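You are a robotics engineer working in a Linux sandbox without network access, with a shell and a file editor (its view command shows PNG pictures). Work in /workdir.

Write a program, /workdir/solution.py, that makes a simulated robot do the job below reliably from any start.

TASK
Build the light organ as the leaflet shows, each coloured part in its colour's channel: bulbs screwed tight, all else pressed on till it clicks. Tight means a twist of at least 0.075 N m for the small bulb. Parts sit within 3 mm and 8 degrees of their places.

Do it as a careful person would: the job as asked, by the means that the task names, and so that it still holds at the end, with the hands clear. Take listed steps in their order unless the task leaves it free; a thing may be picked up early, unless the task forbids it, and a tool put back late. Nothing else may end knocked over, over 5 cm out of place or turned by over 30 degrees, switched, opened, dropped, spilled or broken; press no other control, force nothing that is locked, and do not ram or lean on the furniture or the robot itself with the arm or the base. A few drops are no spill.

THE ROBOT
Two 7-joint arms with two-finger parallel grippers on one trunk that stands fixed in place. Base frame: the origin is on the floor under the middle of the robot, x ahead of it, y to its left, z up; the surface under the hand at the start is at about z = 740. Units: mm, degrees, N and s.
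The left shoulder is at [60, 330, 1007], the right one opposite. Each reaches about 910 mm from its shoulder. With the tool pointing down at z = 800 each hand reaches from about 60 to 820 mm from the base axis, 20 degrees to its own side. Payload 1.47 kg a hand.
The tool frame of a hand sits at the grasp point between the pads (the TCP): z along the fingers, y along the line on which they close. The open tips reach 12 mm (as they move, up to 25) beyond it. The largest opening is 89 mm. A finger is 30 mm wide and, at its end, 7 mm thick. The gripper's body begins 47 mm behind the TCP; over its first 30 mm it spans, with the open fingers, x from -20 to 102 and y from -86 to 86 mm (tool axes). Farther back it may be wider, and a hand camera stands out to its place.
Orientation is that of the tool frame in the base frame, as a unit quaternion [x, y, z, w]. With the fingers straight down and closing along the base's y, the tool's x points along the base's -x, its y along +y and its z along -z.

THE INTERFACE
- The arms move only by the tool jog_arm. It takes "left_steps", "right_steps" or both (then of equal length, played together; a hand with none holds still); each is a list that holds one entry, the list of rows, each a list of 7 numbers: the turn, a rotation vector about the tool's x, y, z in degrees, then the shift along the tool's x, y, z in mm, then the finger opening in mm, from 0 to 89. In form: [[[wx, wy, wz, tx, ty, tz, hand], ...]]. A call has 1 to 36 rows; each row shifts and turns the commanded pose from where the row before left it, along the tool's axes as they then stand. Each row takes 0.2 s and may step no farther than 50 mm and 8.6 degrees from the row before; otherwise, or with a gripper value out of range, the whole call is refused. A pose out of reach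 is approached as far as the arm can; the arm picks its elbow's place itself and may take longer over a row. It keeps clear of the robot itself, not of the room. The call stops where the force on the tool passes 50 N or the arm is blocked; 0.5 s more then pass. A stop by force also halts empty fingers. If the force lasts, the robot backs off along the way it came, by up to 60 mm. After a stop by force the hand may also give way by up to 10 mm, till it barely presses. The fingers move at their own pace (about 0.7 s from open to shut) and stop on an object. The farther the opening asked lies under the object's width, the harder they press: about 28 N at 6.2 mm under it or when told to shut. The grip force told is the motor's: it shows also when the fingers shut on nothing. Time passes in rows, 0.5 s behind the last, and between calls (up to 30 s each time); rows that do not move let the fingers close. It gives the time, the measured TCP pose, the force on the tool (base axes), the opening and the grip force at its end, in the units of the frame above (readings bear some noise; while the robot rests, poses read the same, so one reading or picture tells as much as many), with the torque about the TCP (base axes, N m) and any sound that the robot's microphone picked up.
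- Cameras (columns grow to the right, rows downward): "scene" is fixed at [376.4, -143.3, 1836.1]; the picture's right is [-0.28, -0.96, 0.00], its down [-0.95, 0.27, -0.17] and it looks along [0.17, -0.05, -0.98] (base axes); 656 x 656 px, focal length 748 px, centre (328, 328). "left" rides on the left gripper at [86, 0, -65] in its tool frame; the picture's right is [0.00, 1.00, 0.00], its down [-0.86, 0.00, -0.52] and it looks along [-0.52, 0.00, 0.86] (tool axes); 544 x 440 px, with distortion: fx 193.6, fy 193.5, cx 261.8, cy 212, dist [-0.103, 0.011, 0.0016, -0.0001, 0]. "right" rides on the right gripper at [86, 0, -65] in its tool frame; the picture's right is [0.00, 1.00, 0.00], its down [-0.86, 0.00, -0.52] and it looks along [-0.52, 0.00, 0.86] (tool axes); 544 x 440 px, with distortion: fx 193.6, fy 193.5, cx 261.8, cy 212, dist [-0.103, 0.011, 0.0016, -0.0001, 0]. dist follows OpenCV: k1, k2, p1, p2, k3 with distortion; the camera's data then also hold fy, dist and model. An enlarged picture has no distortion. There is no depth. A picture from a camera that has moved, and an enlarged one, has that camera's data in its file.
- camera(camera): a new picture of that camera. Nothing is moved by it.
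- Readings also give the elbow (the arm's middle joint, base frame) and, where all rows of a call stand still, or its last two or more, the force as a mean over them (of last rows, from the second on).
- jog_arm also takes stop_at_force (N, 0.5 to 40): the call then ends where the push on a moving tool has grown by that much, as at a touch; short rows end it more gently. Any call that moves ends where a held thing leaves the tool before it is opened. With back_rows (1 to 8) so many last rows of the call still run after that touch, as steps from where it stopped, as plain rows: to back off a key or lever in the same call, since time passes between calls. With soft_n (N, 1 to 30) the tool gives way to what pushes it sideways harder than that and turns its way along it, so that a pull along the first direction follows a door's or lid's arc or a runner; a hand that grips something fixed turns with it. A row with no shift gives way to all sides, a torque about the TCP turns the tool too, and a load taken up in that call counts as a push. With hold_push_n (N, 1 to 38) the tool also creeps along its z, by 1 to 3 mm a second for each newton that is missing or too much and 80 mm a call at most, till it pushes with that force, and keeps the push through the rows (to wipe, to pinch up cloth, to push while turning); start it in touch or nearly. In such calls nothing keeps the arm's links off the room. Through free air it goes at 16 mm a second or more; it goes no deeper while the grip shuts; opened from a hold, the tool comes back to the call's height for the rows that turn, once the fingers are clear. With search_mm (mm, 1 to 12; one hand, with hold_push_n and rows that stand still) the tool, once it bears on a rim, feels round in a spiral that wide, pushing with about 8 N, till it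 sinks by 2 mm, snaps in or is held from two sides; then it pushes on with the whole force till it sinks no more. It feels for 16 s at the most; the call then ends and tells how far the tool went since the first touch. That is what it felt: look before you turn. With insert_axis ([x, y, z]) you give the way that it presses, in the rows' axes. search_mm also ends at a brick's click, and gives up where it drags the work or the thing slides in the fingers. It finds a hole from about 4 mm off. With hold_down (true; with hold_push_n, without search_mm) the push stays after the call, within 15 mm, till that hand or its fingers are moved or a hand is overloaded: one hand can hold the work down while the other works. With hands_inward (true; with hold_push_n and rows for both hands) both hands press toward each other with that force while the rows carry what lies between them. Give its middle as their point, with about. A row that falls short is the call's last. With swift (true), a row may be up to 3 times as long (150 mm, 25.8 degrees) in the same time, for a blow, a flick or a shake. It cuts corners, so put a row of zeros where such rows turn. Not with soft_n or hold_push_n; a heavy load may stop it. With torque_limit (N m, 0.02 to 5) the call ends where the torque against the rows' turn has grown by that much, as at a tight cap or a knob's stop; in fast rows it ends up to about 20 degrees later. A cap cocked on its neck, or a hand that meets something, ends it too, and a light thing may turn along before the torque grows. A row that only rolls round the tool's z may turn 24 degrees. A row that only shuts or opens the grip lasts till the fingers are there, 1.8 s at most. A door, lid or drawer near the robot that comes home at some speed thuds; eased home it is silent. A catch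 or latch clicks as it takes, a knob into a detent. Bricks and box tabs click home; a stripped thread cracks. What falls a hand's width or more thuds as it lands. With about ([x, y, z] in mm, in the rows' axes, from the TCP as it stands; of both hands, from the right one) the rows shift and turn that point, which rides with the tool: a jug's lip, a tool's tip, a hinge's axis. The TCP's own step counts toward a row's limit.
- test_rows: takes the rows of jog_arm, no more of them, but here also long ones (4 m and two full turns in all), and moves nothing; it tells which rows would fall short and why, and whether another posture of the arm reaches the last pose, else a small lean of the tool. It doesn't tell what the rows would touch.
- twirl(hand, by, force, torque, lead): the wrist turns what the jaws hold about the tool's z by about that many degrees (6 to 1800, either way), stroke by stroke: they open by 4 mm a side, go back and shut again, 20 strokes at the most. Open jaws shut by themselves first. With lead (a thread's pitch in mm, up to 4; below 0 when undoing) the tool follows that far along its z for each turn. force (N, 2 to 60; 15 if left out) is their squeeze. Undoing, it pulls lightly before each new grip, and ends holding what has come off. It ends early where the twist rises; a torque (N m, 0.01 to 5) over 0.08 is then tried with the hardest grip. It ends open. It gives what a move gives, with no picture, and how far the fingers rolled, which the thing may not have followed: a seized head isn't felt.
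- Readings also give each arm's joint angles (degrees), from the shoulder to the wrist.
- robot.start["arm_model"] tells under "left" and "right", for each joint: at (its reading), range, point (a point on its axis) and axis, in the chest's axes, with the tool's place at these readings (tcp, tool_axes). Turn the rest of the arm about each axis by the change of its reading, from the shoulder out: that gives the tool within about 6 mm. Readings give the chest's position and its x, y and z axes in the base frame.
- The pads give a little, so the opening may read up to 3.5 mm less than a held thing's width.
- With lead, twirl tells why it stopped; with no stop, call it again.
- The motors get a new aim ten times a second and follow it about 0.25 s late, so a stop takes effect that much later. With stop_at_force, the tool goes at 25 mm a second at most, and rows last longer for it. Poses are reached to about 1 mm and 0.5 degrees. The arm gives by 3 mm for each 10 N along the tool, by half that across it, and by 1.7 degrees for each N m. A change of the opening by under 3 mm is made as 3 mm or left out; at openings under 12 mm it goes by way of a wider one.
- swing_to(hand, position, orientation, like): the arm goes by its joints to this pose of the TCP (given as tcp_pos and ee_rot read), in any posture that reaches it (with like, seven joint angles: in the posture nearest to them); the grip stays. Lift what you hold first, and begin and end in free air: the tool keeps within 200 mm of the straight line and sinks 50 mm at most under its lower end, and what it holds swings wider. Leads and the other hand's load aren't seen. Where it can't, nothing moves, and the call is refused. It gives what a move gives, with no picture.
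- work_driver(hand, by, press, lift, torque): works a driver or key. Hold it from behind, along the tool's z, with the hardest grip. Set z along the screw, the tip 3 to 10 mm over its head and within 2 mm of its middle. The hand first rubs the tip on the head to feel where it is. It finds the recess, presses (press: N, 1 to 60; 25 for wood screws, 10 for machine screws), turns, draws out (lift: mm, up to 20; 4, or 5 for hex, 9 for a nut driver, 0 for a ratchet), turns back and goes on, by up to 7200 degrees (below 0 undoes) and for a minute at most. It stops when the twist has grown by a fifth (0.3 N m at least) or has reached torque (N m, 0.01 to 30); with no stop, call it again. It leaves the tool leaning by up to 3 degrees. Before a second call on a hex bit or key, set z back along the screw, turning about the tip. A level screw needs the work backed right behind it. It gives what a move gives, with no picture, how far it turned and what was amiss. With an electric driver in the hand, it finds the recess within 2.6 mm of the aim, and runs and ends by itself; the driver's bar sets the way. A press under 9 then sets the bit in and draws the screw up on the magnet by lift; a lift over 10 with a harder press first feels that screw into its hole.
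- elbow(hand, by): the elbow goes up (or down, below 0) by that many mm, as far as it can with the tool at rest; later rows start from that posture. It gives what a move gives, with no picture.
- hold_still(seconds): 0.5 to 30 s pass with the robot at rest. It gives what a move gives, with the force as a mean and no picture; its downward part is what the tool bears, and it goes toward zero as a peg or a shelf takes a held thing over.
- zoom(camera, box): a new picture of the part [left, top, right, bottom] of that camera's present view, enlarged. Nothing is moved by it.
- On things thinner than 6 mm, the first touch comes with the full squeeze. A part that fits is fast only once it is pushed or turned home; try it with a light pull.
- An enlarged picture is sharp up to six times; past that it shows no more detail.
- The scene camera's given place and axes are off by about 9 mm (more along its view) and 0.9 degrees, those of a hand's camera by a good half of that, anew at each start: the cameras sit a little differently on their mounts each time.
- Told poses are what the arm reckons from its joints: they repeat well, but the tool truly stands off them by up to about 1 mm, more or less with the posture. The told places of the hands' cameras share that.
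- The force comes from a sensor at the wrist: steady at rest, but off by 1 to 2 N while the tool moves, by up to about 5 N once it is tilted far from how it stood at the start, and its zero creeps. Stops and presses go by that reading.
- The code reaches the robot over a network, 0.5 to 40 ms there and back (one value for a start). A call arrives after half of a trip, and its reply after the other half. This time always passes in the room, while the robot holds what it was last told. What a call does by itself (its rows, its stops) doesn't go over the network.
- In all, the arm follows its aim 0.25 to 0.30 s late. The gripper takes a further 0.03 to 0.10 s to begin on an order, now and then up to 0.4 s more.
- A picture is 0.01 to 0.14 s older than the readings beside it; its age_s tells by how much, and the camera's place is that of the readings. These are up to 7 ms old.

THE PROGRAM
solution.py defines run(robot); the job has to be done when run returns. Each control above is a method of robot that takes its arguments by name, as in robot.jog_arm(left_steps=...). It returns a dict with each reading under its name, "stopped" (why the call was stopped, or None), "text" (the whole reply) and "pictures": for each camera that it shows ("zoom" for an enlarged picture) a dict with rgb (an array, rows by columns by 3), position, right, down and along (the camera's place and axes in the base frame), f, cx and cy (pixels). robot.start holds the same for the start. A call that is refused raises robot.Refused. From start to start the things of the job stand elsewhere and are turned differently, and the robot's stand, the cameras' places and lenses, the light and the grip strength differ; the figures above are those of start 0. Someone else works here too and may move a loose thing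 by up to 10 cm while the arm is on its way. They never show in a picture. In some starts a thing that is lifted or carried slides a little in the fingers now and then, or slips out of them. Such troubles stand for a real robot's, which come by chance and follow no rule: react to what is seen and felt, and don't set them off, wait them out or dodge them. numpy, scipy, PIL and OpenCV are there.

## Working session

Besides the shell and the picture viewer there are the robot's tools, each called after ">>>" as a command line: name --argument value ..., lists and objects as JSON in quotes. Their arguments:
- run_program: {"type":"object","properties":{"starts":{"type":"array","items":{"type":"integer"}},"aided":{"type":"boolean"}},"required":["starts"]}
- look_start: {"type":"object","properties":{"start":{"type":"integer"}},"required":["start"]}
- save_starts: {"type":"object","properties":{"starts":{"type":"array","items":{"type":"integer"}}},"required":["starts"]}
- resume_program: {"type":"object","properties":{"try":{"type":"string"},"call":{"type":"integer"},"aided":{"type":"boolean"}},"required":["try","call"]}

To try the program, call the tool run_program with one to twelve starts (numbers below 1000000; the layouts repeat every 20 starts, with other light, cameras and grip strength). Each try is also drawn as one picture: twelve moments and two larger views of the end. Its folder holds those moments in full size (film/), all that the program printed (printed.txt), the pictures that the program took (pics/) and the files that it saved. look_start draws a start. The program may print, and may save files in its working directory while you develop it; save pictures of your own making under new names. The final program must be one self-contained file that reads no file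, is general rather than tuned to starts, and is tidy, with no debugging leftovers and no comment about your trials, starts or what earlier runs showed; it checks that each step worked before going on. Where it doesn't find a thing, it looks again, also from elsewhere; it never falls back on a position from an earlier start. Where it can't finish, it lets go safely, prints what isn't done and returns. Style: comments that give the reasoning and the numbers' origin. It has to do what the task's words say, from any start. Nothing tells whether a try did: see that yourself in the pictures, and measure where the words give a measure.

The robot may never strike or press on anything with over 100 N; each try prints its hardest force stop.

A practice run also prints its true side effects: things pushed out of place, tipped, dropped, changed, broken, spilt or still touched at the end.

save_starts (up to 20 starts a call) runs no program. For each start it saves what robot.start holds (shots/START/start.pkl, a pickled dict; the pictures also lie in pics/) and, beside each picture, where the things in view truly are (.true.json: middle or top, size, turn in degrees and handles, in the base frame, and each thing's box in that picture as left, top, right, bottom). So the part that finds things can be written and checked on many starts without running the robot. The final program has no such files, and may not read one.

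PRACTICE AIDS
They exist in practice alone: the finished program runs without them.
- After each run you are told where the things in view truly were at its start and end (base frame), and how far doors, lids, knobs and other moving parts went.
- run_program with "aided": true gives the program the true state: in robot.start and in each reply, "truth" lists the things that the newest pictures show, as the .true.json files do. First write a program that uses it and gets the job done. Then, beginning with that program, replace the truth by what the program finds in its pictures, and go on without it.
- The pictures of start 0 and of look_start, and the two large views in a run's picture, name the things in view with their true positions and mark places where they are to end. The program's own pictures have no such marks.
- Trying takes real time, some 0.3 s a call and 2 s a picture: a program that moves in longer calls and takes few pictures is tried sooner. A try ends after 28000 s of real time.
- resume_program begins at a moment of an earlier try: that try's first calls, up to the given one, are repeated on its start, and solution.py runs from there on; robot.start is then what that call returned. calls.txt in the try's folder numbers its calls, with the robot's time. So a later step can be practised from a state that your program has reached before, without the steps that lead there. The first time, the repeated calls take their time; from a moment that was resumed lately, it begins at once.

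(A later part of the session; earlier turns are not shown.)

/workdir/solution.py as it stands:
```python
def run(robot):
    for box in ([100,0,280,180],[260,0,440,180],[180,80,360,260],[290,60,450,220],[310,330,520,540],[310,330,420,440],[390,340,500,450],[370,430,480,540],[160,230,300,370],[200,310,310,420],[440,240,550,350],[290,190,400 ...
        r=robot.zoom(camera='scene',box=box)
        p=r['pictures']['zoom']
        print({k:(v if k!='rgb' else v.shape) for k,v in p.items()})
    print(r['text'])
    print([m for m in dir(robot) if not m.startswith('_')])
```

View /workdir/tmp/a.png

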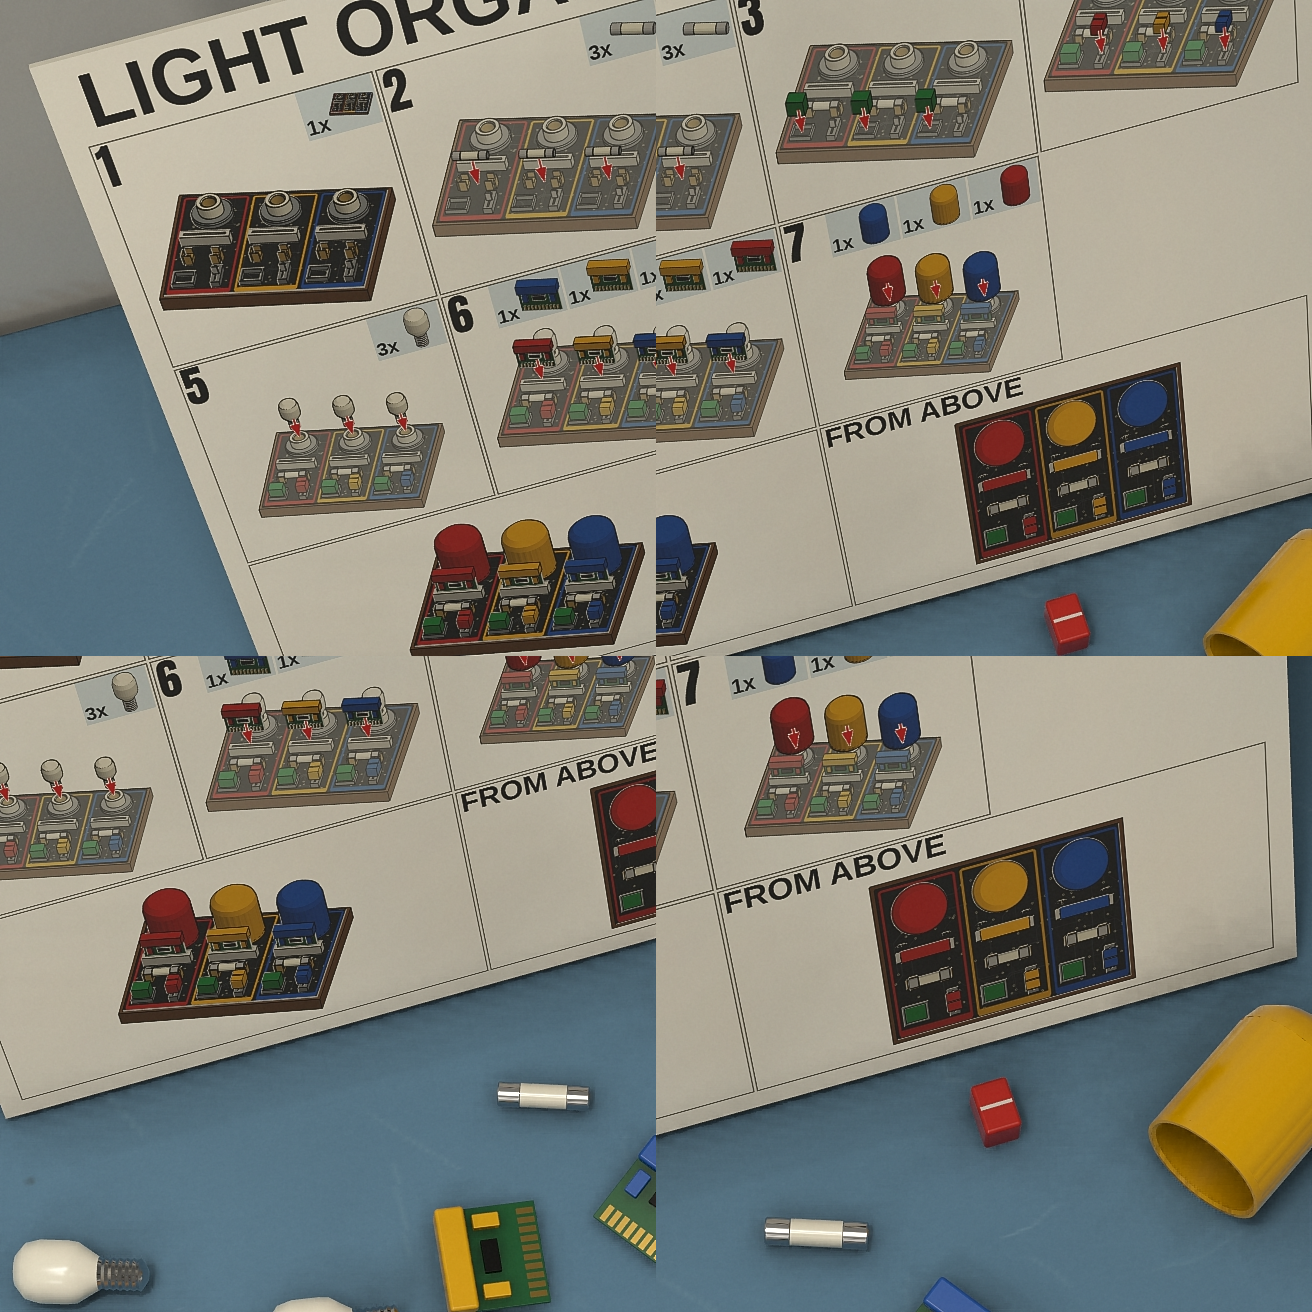

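View /workdir/tmp/b.png

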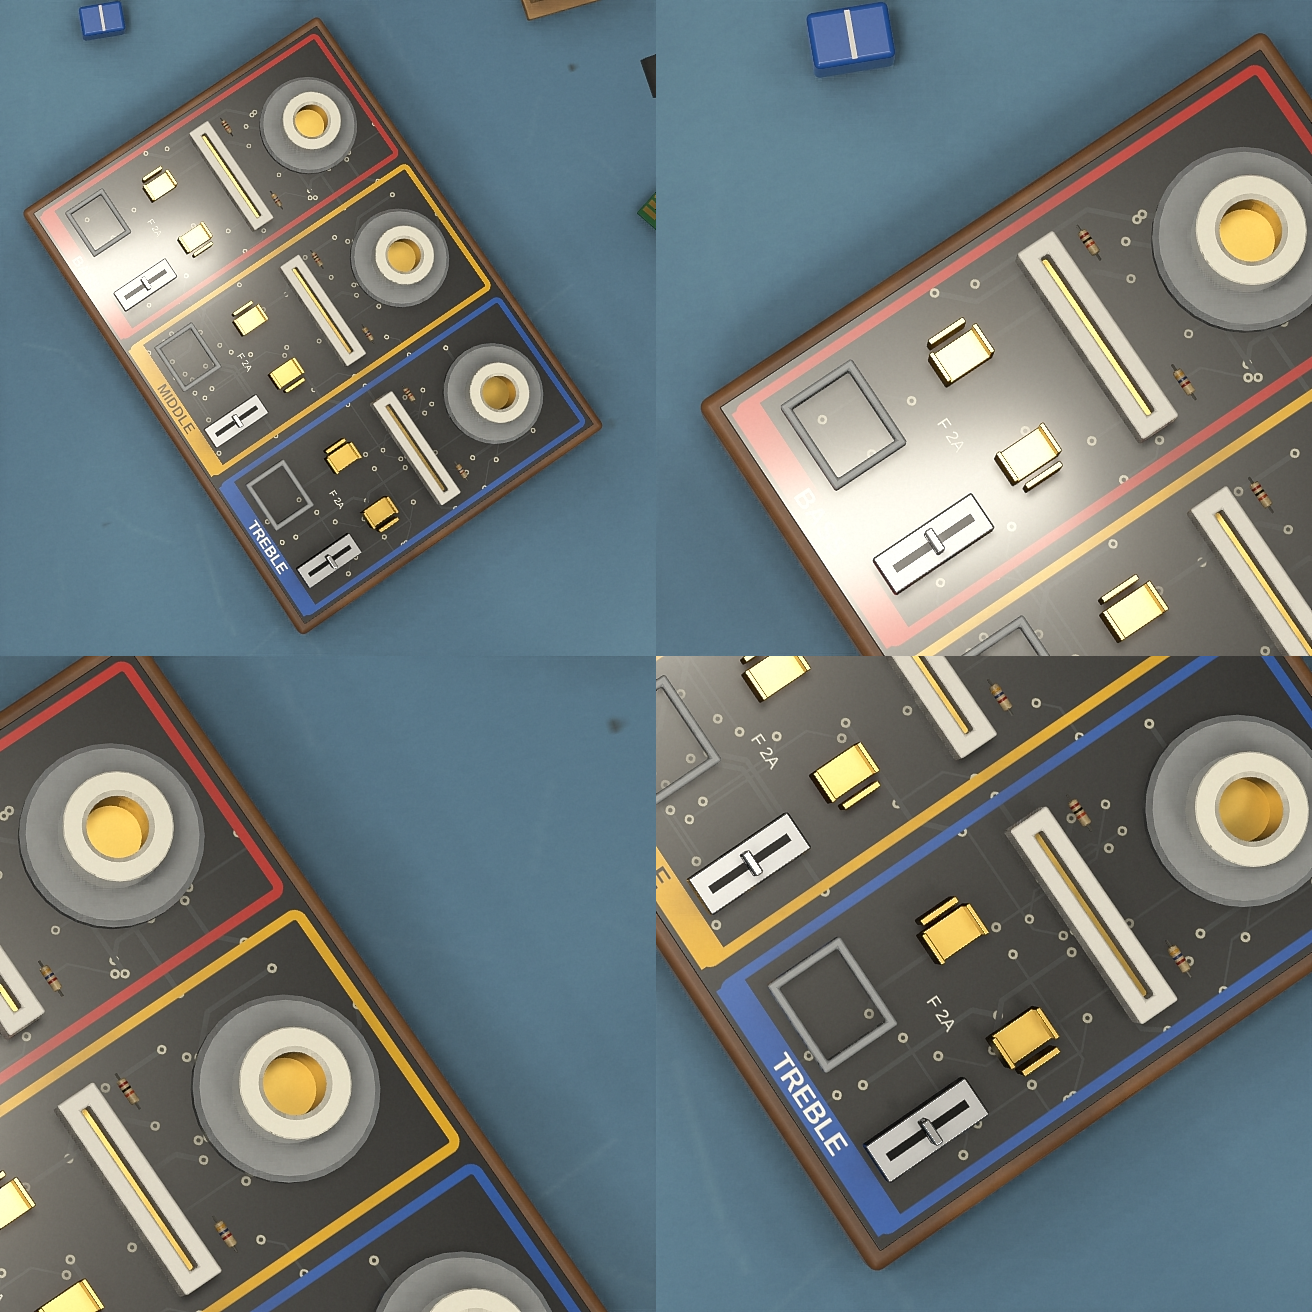

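View /workdir/tmp/c.png

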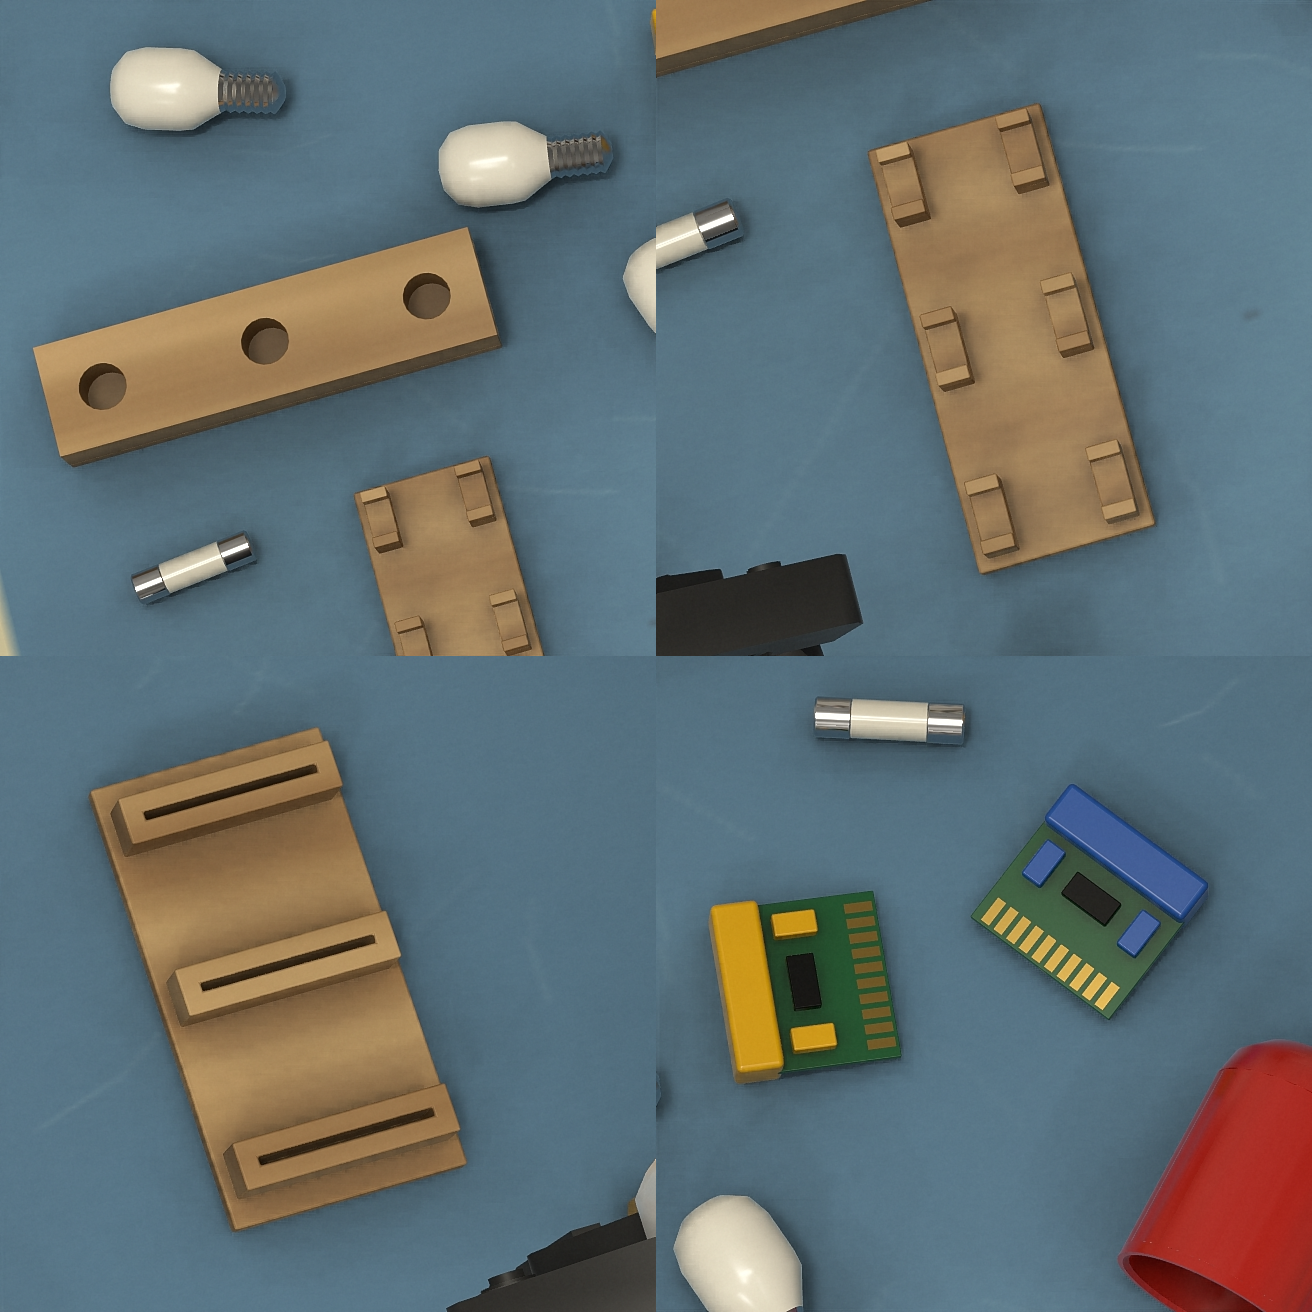

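```bash
cd /workdir; cat > tmp/tab.py <<'E'
import json,collections,pickle,numpy as np
by=collections.defaultdict(list)
for s in range(20):
    seen={}
    for c in ('scene','left','right'):
        for t in json.load(open(f'shots/{s}/pics/000_{c}.true.json'))['things']:
            seen[(t['name'],tuple(t['centre']))]=t
    d=pickle.load(open(f'shots/{s}/start.pkl','rb'))
    print(s,len(seen),d['pictures']['scene']['position'],d['pictures']['scene']['along'],d['pictures']['scene']['f'],d['left_tcp_pos'],d['right_tcp_pos'],d['chest position'])
    for t in seen.values(): by[t['name']].append((s,t))
for n,l in by.items():
    print(n,len(l),set(tuple(t['size']) for s,t in l),set(k for s,t in l for k in t))
    print('  ',collections.Counter((t['tilt'],t['centre'][2],tuple(t['foot_top_z'])) for s,t in l))
    c=np.array([t['centre'] for s,t in l]);print('  ',c.min(0),c.max(0))
for s,t in by['light organ base']: print(s,t['centre'],t['yaw'])
E
python3 tmp/tab.py
```

```text
0 16 [ 376.4 -143.3 1836.1] [ 0.1661 -0.0482 -0.9849] 747.9 [461.3, 32.3, 1013.7] [431.7, -411.8, 1062.6] [-0.0, -0.1, 1007.1]
1 16 [ 380.4 -194.4 1771. ] [ 0.2229 -0.1446 -0.9641] 680.5 [390.5, -28.1, 1064.2] [373.8, -519.6, 1076.8] [-0.2, -0.0, 1006.9]
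2 16 [ 341.1 -121.4 1775.1] [ 0.2185 -0.0898 -0.9717] 743.0 [462.0, -16.6, 1082.4] [387.1, -470.8, 1070.6] [-0.0, 0.1, 1007.1]
3 16 [ 344.3 -788.2 1569.7] [ 0.3337  0.5035 -0.797 ] 686.7 [463.2, -5.6, 1001.4] [299.7, -407.1, 1052.6] [0.0, 0.1, 1006.9]
4 16 [ 208.1 -224.4 1797.1] [ 0.32   -0.0558 -0.9458] 802.1 [461.1, -41.3, 1017.5] [433.8, -471.4, 1025.2] [0.0, 0.0, 1007.0]
5 16 [ 406.9 -414.7 1768.8] [ 0.141   0.2216 -0.9649] 649.7 [462.6, -13.8, 1050.4] [419.3, -484.7, 1026.8] [-0.1, -0.0, 1007.1]
6 16 [ 381.6 -153.5 1779.2] [ 0.2664 -0.0829 -0.9603] 714.4 [390.2, -35.2, 1089.0] [415.2, -488.4, 1056.1] [-0.1, -0.0, 1007.1]
7 16 [ 399.6 -234.  1802.2] [ 0.1322 -0.0133 -0.9911] 739.4 [462.3, -21.7, 1060.7] [448.6, -453.3, 1017.3] [-0.2, -0.1, 1007.0]
8 16 [ 395.9 -190.2 1803.1] [ 0.1737 -0.0554 -0.9832] 735.0 [391.1, -24.9, 1093.4] [374.5, -380.8, 1080.2] [0.1, 0.1, 1006.9]
9 16 [ 324.9 -284.4 1856.3] [ 0.2001  0.0053 -0.9798] 569.0 [463.2, 1.0, 1076.3] [433.7, -471.4, 1054.5] [-0.1, 0.0, 1007.0]
10 16 [ 284.8 -218.1 1779.7] [ 0.2346 -0.0432 -0.9711] 711.6 [388.6, -46.3, 1057.9] [432.9, -473.8, 1066.0] [-0.0, -0.1, 1007.2]
11 16 [ 187.1 -209.9 1736.8] [ 0.3306 -0.0177 -0.9436] 741.6 [463.0, 22.0, 1060.4] [400.5, -500.4, 1053.3] [-0.2, -0.1, 1007.0]
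12 16 [ 369.4 -557.  1771.7] [ 0.058   0.2433 -0.9682] 563.2 [456.6, -73.5, 1044.8] [346.7, -465.2, 1026.4] [-0.1, -0.1, 1007.1]
13 16 [ 294.6 -146.3 1862.1] [ 0.2717 -0.1172 -0.9552] 733.9 [457.2, -71.7, 1047.0] [398.7, -489.8, 1093.8] [0.1, 0.1, 1007.0]
14 16 [ 309.   -50.8 1759.8] [ 0.2937 -0.2457 -0.9238] 798.7 [462.3, -15.9, 1059.4] [439.2, -419.7, 993.3] [-0.1, -0.0, 1007.0]
15 16 [ 345.2  -85.2 1746.4] [ 0.2604 -0.2028 -0.944 ] 772.6 [387.8, -51.4, 1059.3] [386.9, -483.9, 1069.6] [-0.1, -0.1, 1007.0]
16 16 [ 323.2 -316.9 1865.5] [ 0.1747  0.062  -0.9827] 695.8 [462.7, -8.5, 996.1] [407.4, -514.1, 1076.6] [0.1, 0.1, 1007.0]
17 16 [ 3.5120e+02 -1.0000e+00  1.8816e+03] [ 0.2245 -0.2287 -0.9473] 901.2 [447.9, 429.1, 1082.6] [426.9, -497.5, 1044.1] [-0.0, -0.1, 1007.0]
18 16 [ 183.4 -254.6 1823.1] [ 0.3512 -0.0442 -0.9353] 894.0 [455.0, -84.4, 1005.1] [393.0, -482.0, 1056.2] [-0.0, 0.1, 1006.9]
19 16 [ 263.2  106.2 2100.2] [ 0.1899 -0.2617 -0.9463] 901.2 [462.2, -17.1, 1068.4] [430.0, -455.6, 1080.8] [-0.1, 0.2, 1006.9]
light organ base 20 {(224.0, 164.0, 42.0)} {'name', 'yaw', 'box', 'size', 'foot_top_z', 'tilt', 'centre'}
   Counter({(0, 761.0, (740.0, 782.0)): 20})
   [ 373. -340.  761.] [ 628. -211.  761.]
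red filter card 20 {(44.0, 12.0, 42.0)} {'name', 'yaw', 'box', 'size', 'foot_top_z', 'tilt', 'centre'}
   Counter({(84, 745.0, (737.0, 753.0)): 20})
   [ 332. -686.  745.] [ 759. -148.  745.]
cartridge fuse 60 {(38.0, 10.0, 10.0)} {'name', 'yaw', 'box', 'size', 'foot_top_z', 'tilt', 'centre'}
   Counter({(0, 745.0, (740.0, 750.0)): 56, (11, 745.0, (739.0, 751.0)): 2, (56, 745.0, (738.0, 752.0)): 1, (24, 751.0, (739.0, 764.0)): 1})
   [ 336. -383.  745.] [776. 115. 751.]
lamp relay 60 {(19.0, 16.0, 20.0)} {'name', 'yaw', 'box', 'size', 'foot_top_z', 'tilt', 'centre'}
   Counter({(90, 748.0, (740.0, 755.0)): 60})
   [ 341. -361.  748.] [835.  91. 748.]
red fader cap 20 {(14.0, 20.0, 15.0)} {'name', 'yaw', 'box', 'size', 'foot_top_z', 'tilt', 'centre'}
   Counter({(0, 747.0, (740.0, 755.0)): 20})
   [ 300. -595.  747.] [ 870. -251.  747.]
small bulb 40 {(26.0, 26.0, 54.0)} {'name', 'yaw', 'box', 'size', 'foot_top_z', 'tilt', 'centre'}
   Counter({(90, 753.0, (740.0, 766.0)): 38, (90, 753.0, (737.0, 768.0)): 1, (90, 753.0, (737.0, 769.0)): 1})
   [ 311. -370.  753.] [798. 106. 753.]
red lamp dome 20 {(50.0, 50.0, 67.0)} {'name', 'yaw', 'box', 'size', 'foot_top_z', 'tilt', 'centre'}
   Counter({(90, 765.0, (740.0, 790.0)): 19, (0, 773.0, (740.0, 807.0)): 1})
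   [ 392. -618.  765.] [ 819. -242.  773.]
yellow filter card 20 {(44.0, 12.0, 42.0)} {'name', 'yaw', 'box', 'size', 'foot_top_z', 'tilt', 'centre'}
   Counter({(84, 745.0, (737.0, 753.0)): 19, (93, 748.0, (740.0, 757.0)): 1})
   [ 331. -728.  745.] [ 775. -119.  748.]
yellow fader cap 20 {(14.0, 20.0, 15.0)} {'name', 'yaw', 'box', 'size', 'foot_top_z', 'tilt', 'centre'}
   Counter({(0, 747.0, (740.0, 755.0)): 20})
   [ 343. -657.  747.] [ 774. -179.  747.]
yellow lamp dome 20 {(50.0, 50.0, 67.0)} {'name', 'yaw', 'box', 'size', 'foot_top_z', 'tilt', 'centre'}
   Counter({(90, 765.0, (740.0, 790.0)): 20})
   [ 456. -613.  765.] [ 812. -219.  765.]
blue filter card 20 {(44.0, 12.0, 42.0)} {'name', 'yaw', 'box', 'size', 'foot_top_z', 'tilt', 'centre'}
   Counter({(84, 745.0, (737.0, 753.0)): 20})
   [ 332. -666.  745.] [ 781. -109.  745.]
0 [400.0, -249.0, 761.0] -162.0
1 [583.0, -336.0, 761.0] -92.0
2 [578.0, -240.0, 761.0] -90.0
3 [578.0, -240.0, 761.0] -90.0
4 [470.0, -212.0, 761.0] 179.0
5 [546.0, -236.0, 761.0] -90.0
6 [576.0, -251.0, 761.0] 0.0
7 [628.0, -214.0, 761.0] -174.0
8 [578.0, -240.0, 761.0] -90.0
9 [439.0, -244.0, 761.0] -167.0
10 [578.0, -240.0, 761.0] -90.0
11 [602.0, -233.0, 761.0] -90.0
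12 [506.0, -290.0, 761.0] 177.0
13 [555.0, -310.0, 761.0] -91.0
14 [578.0, -340.0, 761.0] -90.0
15 [582.0, -245.0, 761.0] -90.0
16 [578.0, -240.0, 761.0] -90.0
17 [550.0, -211.0, 761.0] -179.0
18 [373.0, -255.0, 761.0] 82.0
19 [620.0, -259.0, 761.0] -168.0
```

View /workdir/tmp/m2.png

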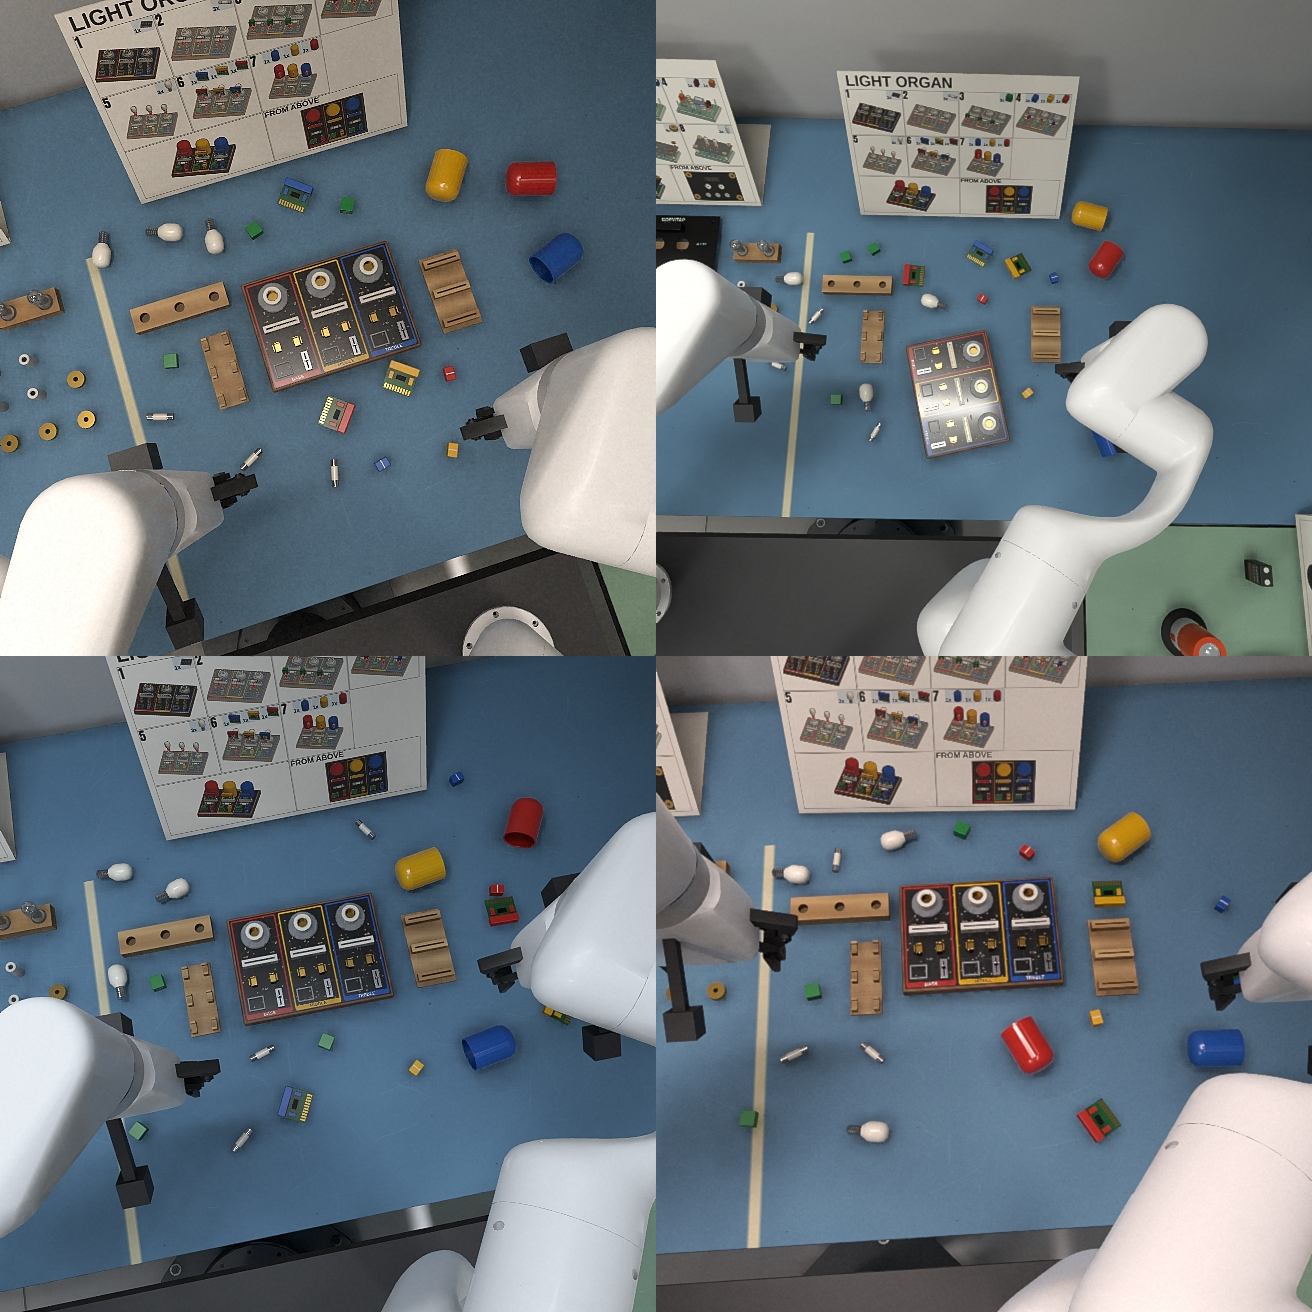

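View /workdir/runs/002_start0/film.png

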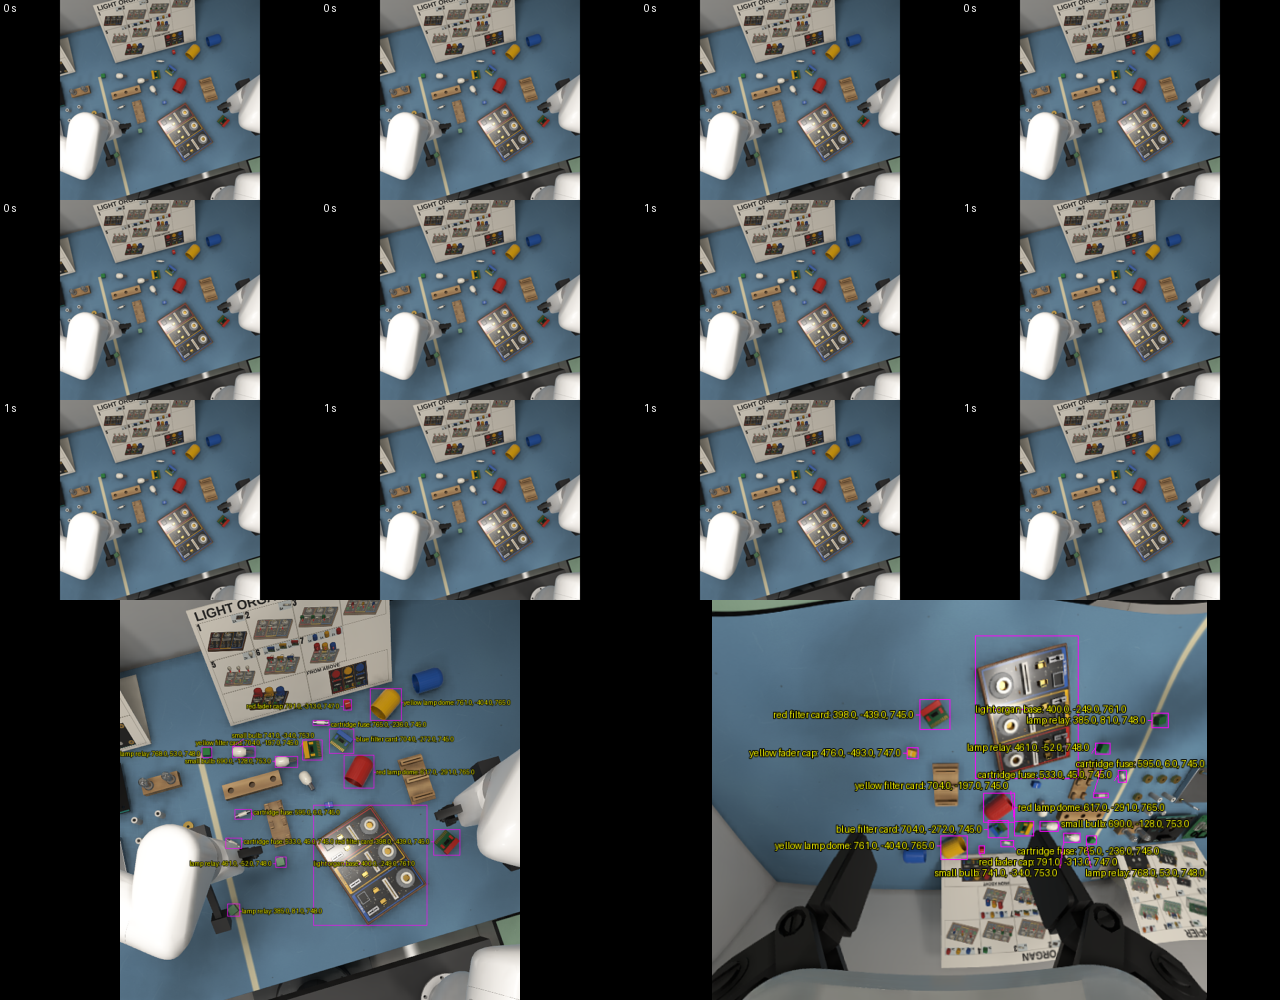

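```bash
cd /workdir; cat > tmp/lib0.py <<'E'
import numpy as np, time, pickle
from scipy.spatial.transform import Rotation as Rot
def tool_R(yaw,tilt=0.0):
    # yaw: direction (deg) of the camera side (tool +x); tilt>0: camera up
    R=Rot.from_euler('z',yaw,degrees=True).as_matrix()@np.diag([1.,-1,-1])
    return R@Rot.from_euler('y',tilt,degrees=True).as_matrix()
class H:
    def __init__(s,robot):
        s.r=robot; s.last=dict(robot.start); s.gap={'left':89,'right':89}
    def pose(s,h): return np.array(s.last[h+'_tcp_pos']),Rot.from_quat(s.last[h+'_ee_rot']).as_matrix()
    def call(s,name,**k):
        t=time.time(); r=getattr(s.r,name)(**k); s.last.update(r)
        print(name,'%.1fs'%(time.time()-t),'t',r.get('time'),list(r.get('pictures',{})),r.get('stopped'))
        return r
    def rows(s,h,p1,R1,gap,step=40,ang=8):
        p0,R0=s.pose(h); rv=Rot.from_matrix(R0.T@R1).as_rotvec(degrees=True)
        n=max(1,int(np.ceil(max(np.linalg.norm(p1-p0)/step,np.linalg.norm(rv)/ang))))
        out=[]
        for i in range(n):
            R=R0@Rot.from_rotvec(rv*i/n,degrees=True).as_matrix()
            out.append([*map(float,rv/n),*map(float,R.T@(p1-p0)/n),float(gap)])
        return out
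    def move(s,h,p,R=None,gap=None,step=40,still=0,**k):
        if gap is not None: s.gap[h]=gap
        if R is None: R=s.pose(h)[1]
        p=np.array(p,float)
        rows=s.rows(h,p,R,s.gap[h],step)+[[0,0,0,0,0,0,s.gap[h]]]*still
        r=s.call('jog_arm',**{h+'_steps':[rows]},**k)
        q,Q=s.pose(h); print('   ',h,'pos',q,'err',np.round(q-p,1),np.round(Rot.from_matrix(R.T@Q).as_rotvec(degrees=True),2),'gap',r[h+'_finger_gap'],r[h+'_grip_force'],'F',r[h+'_wrist_force'])
        return r
    def zoom_at(s,cam,P,half):
        if cam=='scene': c=s.r.start['pictures']['scene']; C=c['position']; A=np.array([c['right'],c['down'],c['along']]); W,Hh=656,656
        else:
            c=s.r.start['pictures'][cam]; W,Hh=544,440
            p0=np.array(s.r.start[cam+'_tcp_pos']);R0=Rot.from_quat(s.r.start[cam+'_ee_rot']).as_matrix()
            p,R=s.pose(cam); C=p+R@R0.T@(c['position']-p0); A=np.array([c['right'],c['down'],c['along']])@R0@R.T
        v=A@(np.array(P)-C); u=c['cx']+c['f']*v[0]/v[2]; w=c['cy']+c['f']*v[1]/v[2]
        hy=half*Hh/W
        return s.call('zoom',camera=cam,box=[float(u-half),float(w-hy),float(u+half),float(w+hy)])
E
cat tmp/lib0.py - > solution.py <<'E'
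def run(robot):
    h=H(robot)
    r=h.move('right',[330,-480,900],tool_R(180)); print(r['text'])
    r=h.move('right',[300,-560,800],tool_R(180))
    for g in (89,70,50,30,15,0):
        h.move('right',[300,-560,775],gap=g,still=3)
        r=h.move('right',[300,-560,745],step=1.0,stop_at_force=3)
        h.move('right',[300,-560,775])
    print(r['text'])
    h.move('right',[300,-560,900],gap=89)
    h.move('left',[461,-52,830],tool_R(180))
    r=h.zoom_at('left',[461,-52,748],45); print(r['text'],{k:(v if k!='rgb' else v.shape) for k,v in r['pictures']['zoom'].items()})
    h.move('left',[461,-52,830],tool_R(90))
    h.zoom_at('left',[461,-52,748],45)
    h.move('left',[461,-52,830],tool_R(180))
    h.move('left',[461,-52,830],tool_R(270))
    h.zoom_at('left',[461,-52,748],45)
    h.move('left',[461,-52,830],tool_R(180))
    r=h.call('camera',camera='left'); print(r['text'])
    r=h.call('hold_still',seconds=1); print(r['text'])
    r=h.call('swing_to',hand='left',position=[400,0,950],orientation=[0,1,0,0]); print(r['text'])
    r=h.call('test_rows',left_steps=[[[0,0,0,-600,0,0,89]]]); print(r)
E
```

```text
(no output)
```

>>> run_program --starts '[0]'

```text
start 0: the program ran to its end; ended at 58 s after 33 calls; force stops 0; side effects: none; picture: runs/003_start0/film.png
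truly, at the start (base frame, mm): light organ base middle [400.0, -249.0, 761.0], turned -162.0 degrees; red filter card middle [398.0, -439.0, 745.0], turned -60.0 degrees; cartridge fuse middle [765.0, -236.0, 745.0], turned 71.0 degrees; lamp relay middle [461.0, -52.0, 748.0], turned 87.0 degrees; red fader cap middle [791.0, -313.0, 747.0], turned -89.0 degrees; small bulb middle [690.0, -128.0, 753.0], turned -99.0 degrees; red lamp dome middle [617.0, -291.0, 765.0], turned -44.0 degrees; yellow filter card middle [704.0, -197.0, 745.0], turned 173.0 degrees; cartridge fuse middle [533.0, 45.0, 745.0], turned -134.0 degrees; lamp relay middle [768.0, 53.0, 748.0], turned 80.0 degrees; yellow fader cap middle [476.0, -493.0, 747.0], turned 161.0 degrees; small bulb middle [741.0, -34.0, 753.0], turned -108.0 degrees; yellow lamp dome middle [761.0, -404.0, 765.0], turned -56.0 degrees; blue filter card middle [704.0, -272.0, 745.0], turned 36.0 degrees; cartridge fuse middle [595.0, 6.0, 745.0], turned -84.0 degrees; lamp relay middle [385.0, 81.0, 748.0], turned -157.0 degrees
truly, at the end (base frame, mm): light organ base middle [400.0, -249.0, 761.0], turned -162.0 degrees; red filter card middle [398.0, -439.0, 745.0], turned -60.0 degrees; cartridge fuse middle [765.0, -236.0, 745.0], turned 71.0 degrees; lamp relay middle [461.0, -52.0, 748.0], turned 87.0 degrees; red fader cap middle [791.0, -313.0, 747.0], turned -89.0 degrees; small bulb middle [690.0, -128.0, 753.0], turned -99.0 degrees; red lamp dome middle [617.0, -291.0, 765.0], turned -44.0 degrees; yellow filter card middle [704.0, -197.0, 745.0], turned 173.0 degrees; cartridge fuse middle [533.0, 45.0, 745.0], turned -134.0 degrees; lamp relay middle [768.0, 53.0, 748.0], turned 80.0 degrees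; yellow fader cap middle [476.0, -493.0, 747.0], turned 161.0 degrees; small bulb middle [741.0, -34.0, 753.0], turned -108.0 degrees; yellow lamp dome middle [761.0, -404.0, 765.0], turned -56.0 degrees; blue filter card middle [704.0, -272.0, 745.0], turned 36.0 degrees; cartridge fuse middle [595.0, 6.0, 745.0], turned -84.0 degrees; lamp relay middle [385.0, 81.0, 748.0], turned -157.0 degrees
 830.8] err [0.6 0.4 0.8] [-0.24 -0.24 -8.6 ] gap 88.9 0.2 F [-0.4, -0.2, 0.0]
zoom 0.4s t None ['zoom'] None
jog_arm 1.3s t 48.9 [] None
    left pos [460.2 -51.9 829.1] err [-0.8  0.1 -0.9] [-0.11  0.11  0.11] gap 88.9 0.1 F [-0.1, -0.1, 0.1]
jog_arm 1.3s t 51.9 [] None
    left pos [461.1 -52.3 830. ] err [ 0.1 -0.3  0. ] [ 0.    0.   -0.16] gap 88.9 0.1 F [-0.1, 0.2, 0.2]
zoom 0.4s t None ['zoom'] None
jog_arm 1.4s t 54.9 [] None
    left pos [461.4 -52.3 830.3] err [ 0.4 -0.3  0.3] [0.11 0.23 0.46] gap 88.9 0.0 F [0.0, -0.1, 0.0]
camera 0.4s t None ['left'] None
taken
hold_still 0.6s t 56.5 [] None
time: 56.5
left_tcp_pos: [461.4, -52.2, 830.2]
left_ee_rot: [0.002, 1.0, -0.001, -0.002]
left_wrist_force: [0.2, 0.1, 0.0]
left_mean force: [0.1, 0.03, 0.12]
left_ft_torque: [-0.01, 0.03, 0.0]
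left_finger_gap: 88.9
left_grip_force: 0.0
left_joint angles: [-15.2, 87.5, 98.1, 100.7, -85.8, 97.4, -94.2]
left_elbow: [356.1, 357.1, 1026.9]
right_tcp_pos: [300.1, -559.9, 900.0]
right_ee_rot: [0.001, 1.0, -0.002, -0.001]
right_wrist_force: [0.2, 0.3, 0.3]
right_mean force: [0.02, 0.24, 0.2]
right_ft_torque: [-0.04, 0.03, 0.0]
right_finger_gap: 88.9
right_grip_force: 0.0
right_joint angles: [-76.1, -25.6, 31.7, 149.8, 16.1, 53.4, 123.3]
right_elbow: [66.0, -240.2, 1291.0]
chest position: [-0.0, -0.1, 1007.1]
chest axes: [[1.0, 0.0, 0.0], [0.0, 1.0, 0.0], [0.0, 0.0, 1.0]]
swing_to 0.6s t 57.8 [] None
time: 57.8
left_tcp_pos: [399.8, 0.9, 950.1]
left_ee_rot: [0.0, 1.0, 0.0, 0.002]
left_wrist_force: [-0.3, -0.3, 0.1]
left_ft_torque: [0.06, -0.04, 0.01]
left_finger_gap: 88.9
left_grip_force: 0.0
left_joint angles: [-29.7, 64.0, 104.3, 112.9, -60.9, 91.9, -93.1]
left_elbow: [308.8, 414.0, 1147.1]
right_tcp_pos: [300.1, -559.6, 900.2]
right_ee_rot: [0.001, 1.0, -0.002, -0.001]
right_wrist_force: [-0.1, 0.4, 0.2]
right_ft_torque: [-0.06, -0.01, 0.0]
right_finger_gap: 88.9
right_grip_force: 0.1
right_joint angles: [-76.1, -25.6, 31.7, 149.8, 16.2, 53.4, 123.3]
right_elbow: [66.0, -240.2, 1291.0]
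chest position: [-0.0, -0.1, 1007.1]
chest axes: [[1.0, 0.0001, 0.0], [-0.0001, 1.0, 0.0], [0.0, 0.0, 1.0]]
test_rows 0.4s t None [] None
{'stopped': None, 'text': 'left hand would fall short: row 1 (row 1: the arm is stretched; short by 328.0 mm and 0.0 degrees; no clear posture reaches the last pose from here)', 'left hand would fall short': 'row 1 (row 1: the arm is stretched; short by 328.0 mm and 0.0 degrees; no clear posture reaches the last pose from here)', 'pictures': {}}
```

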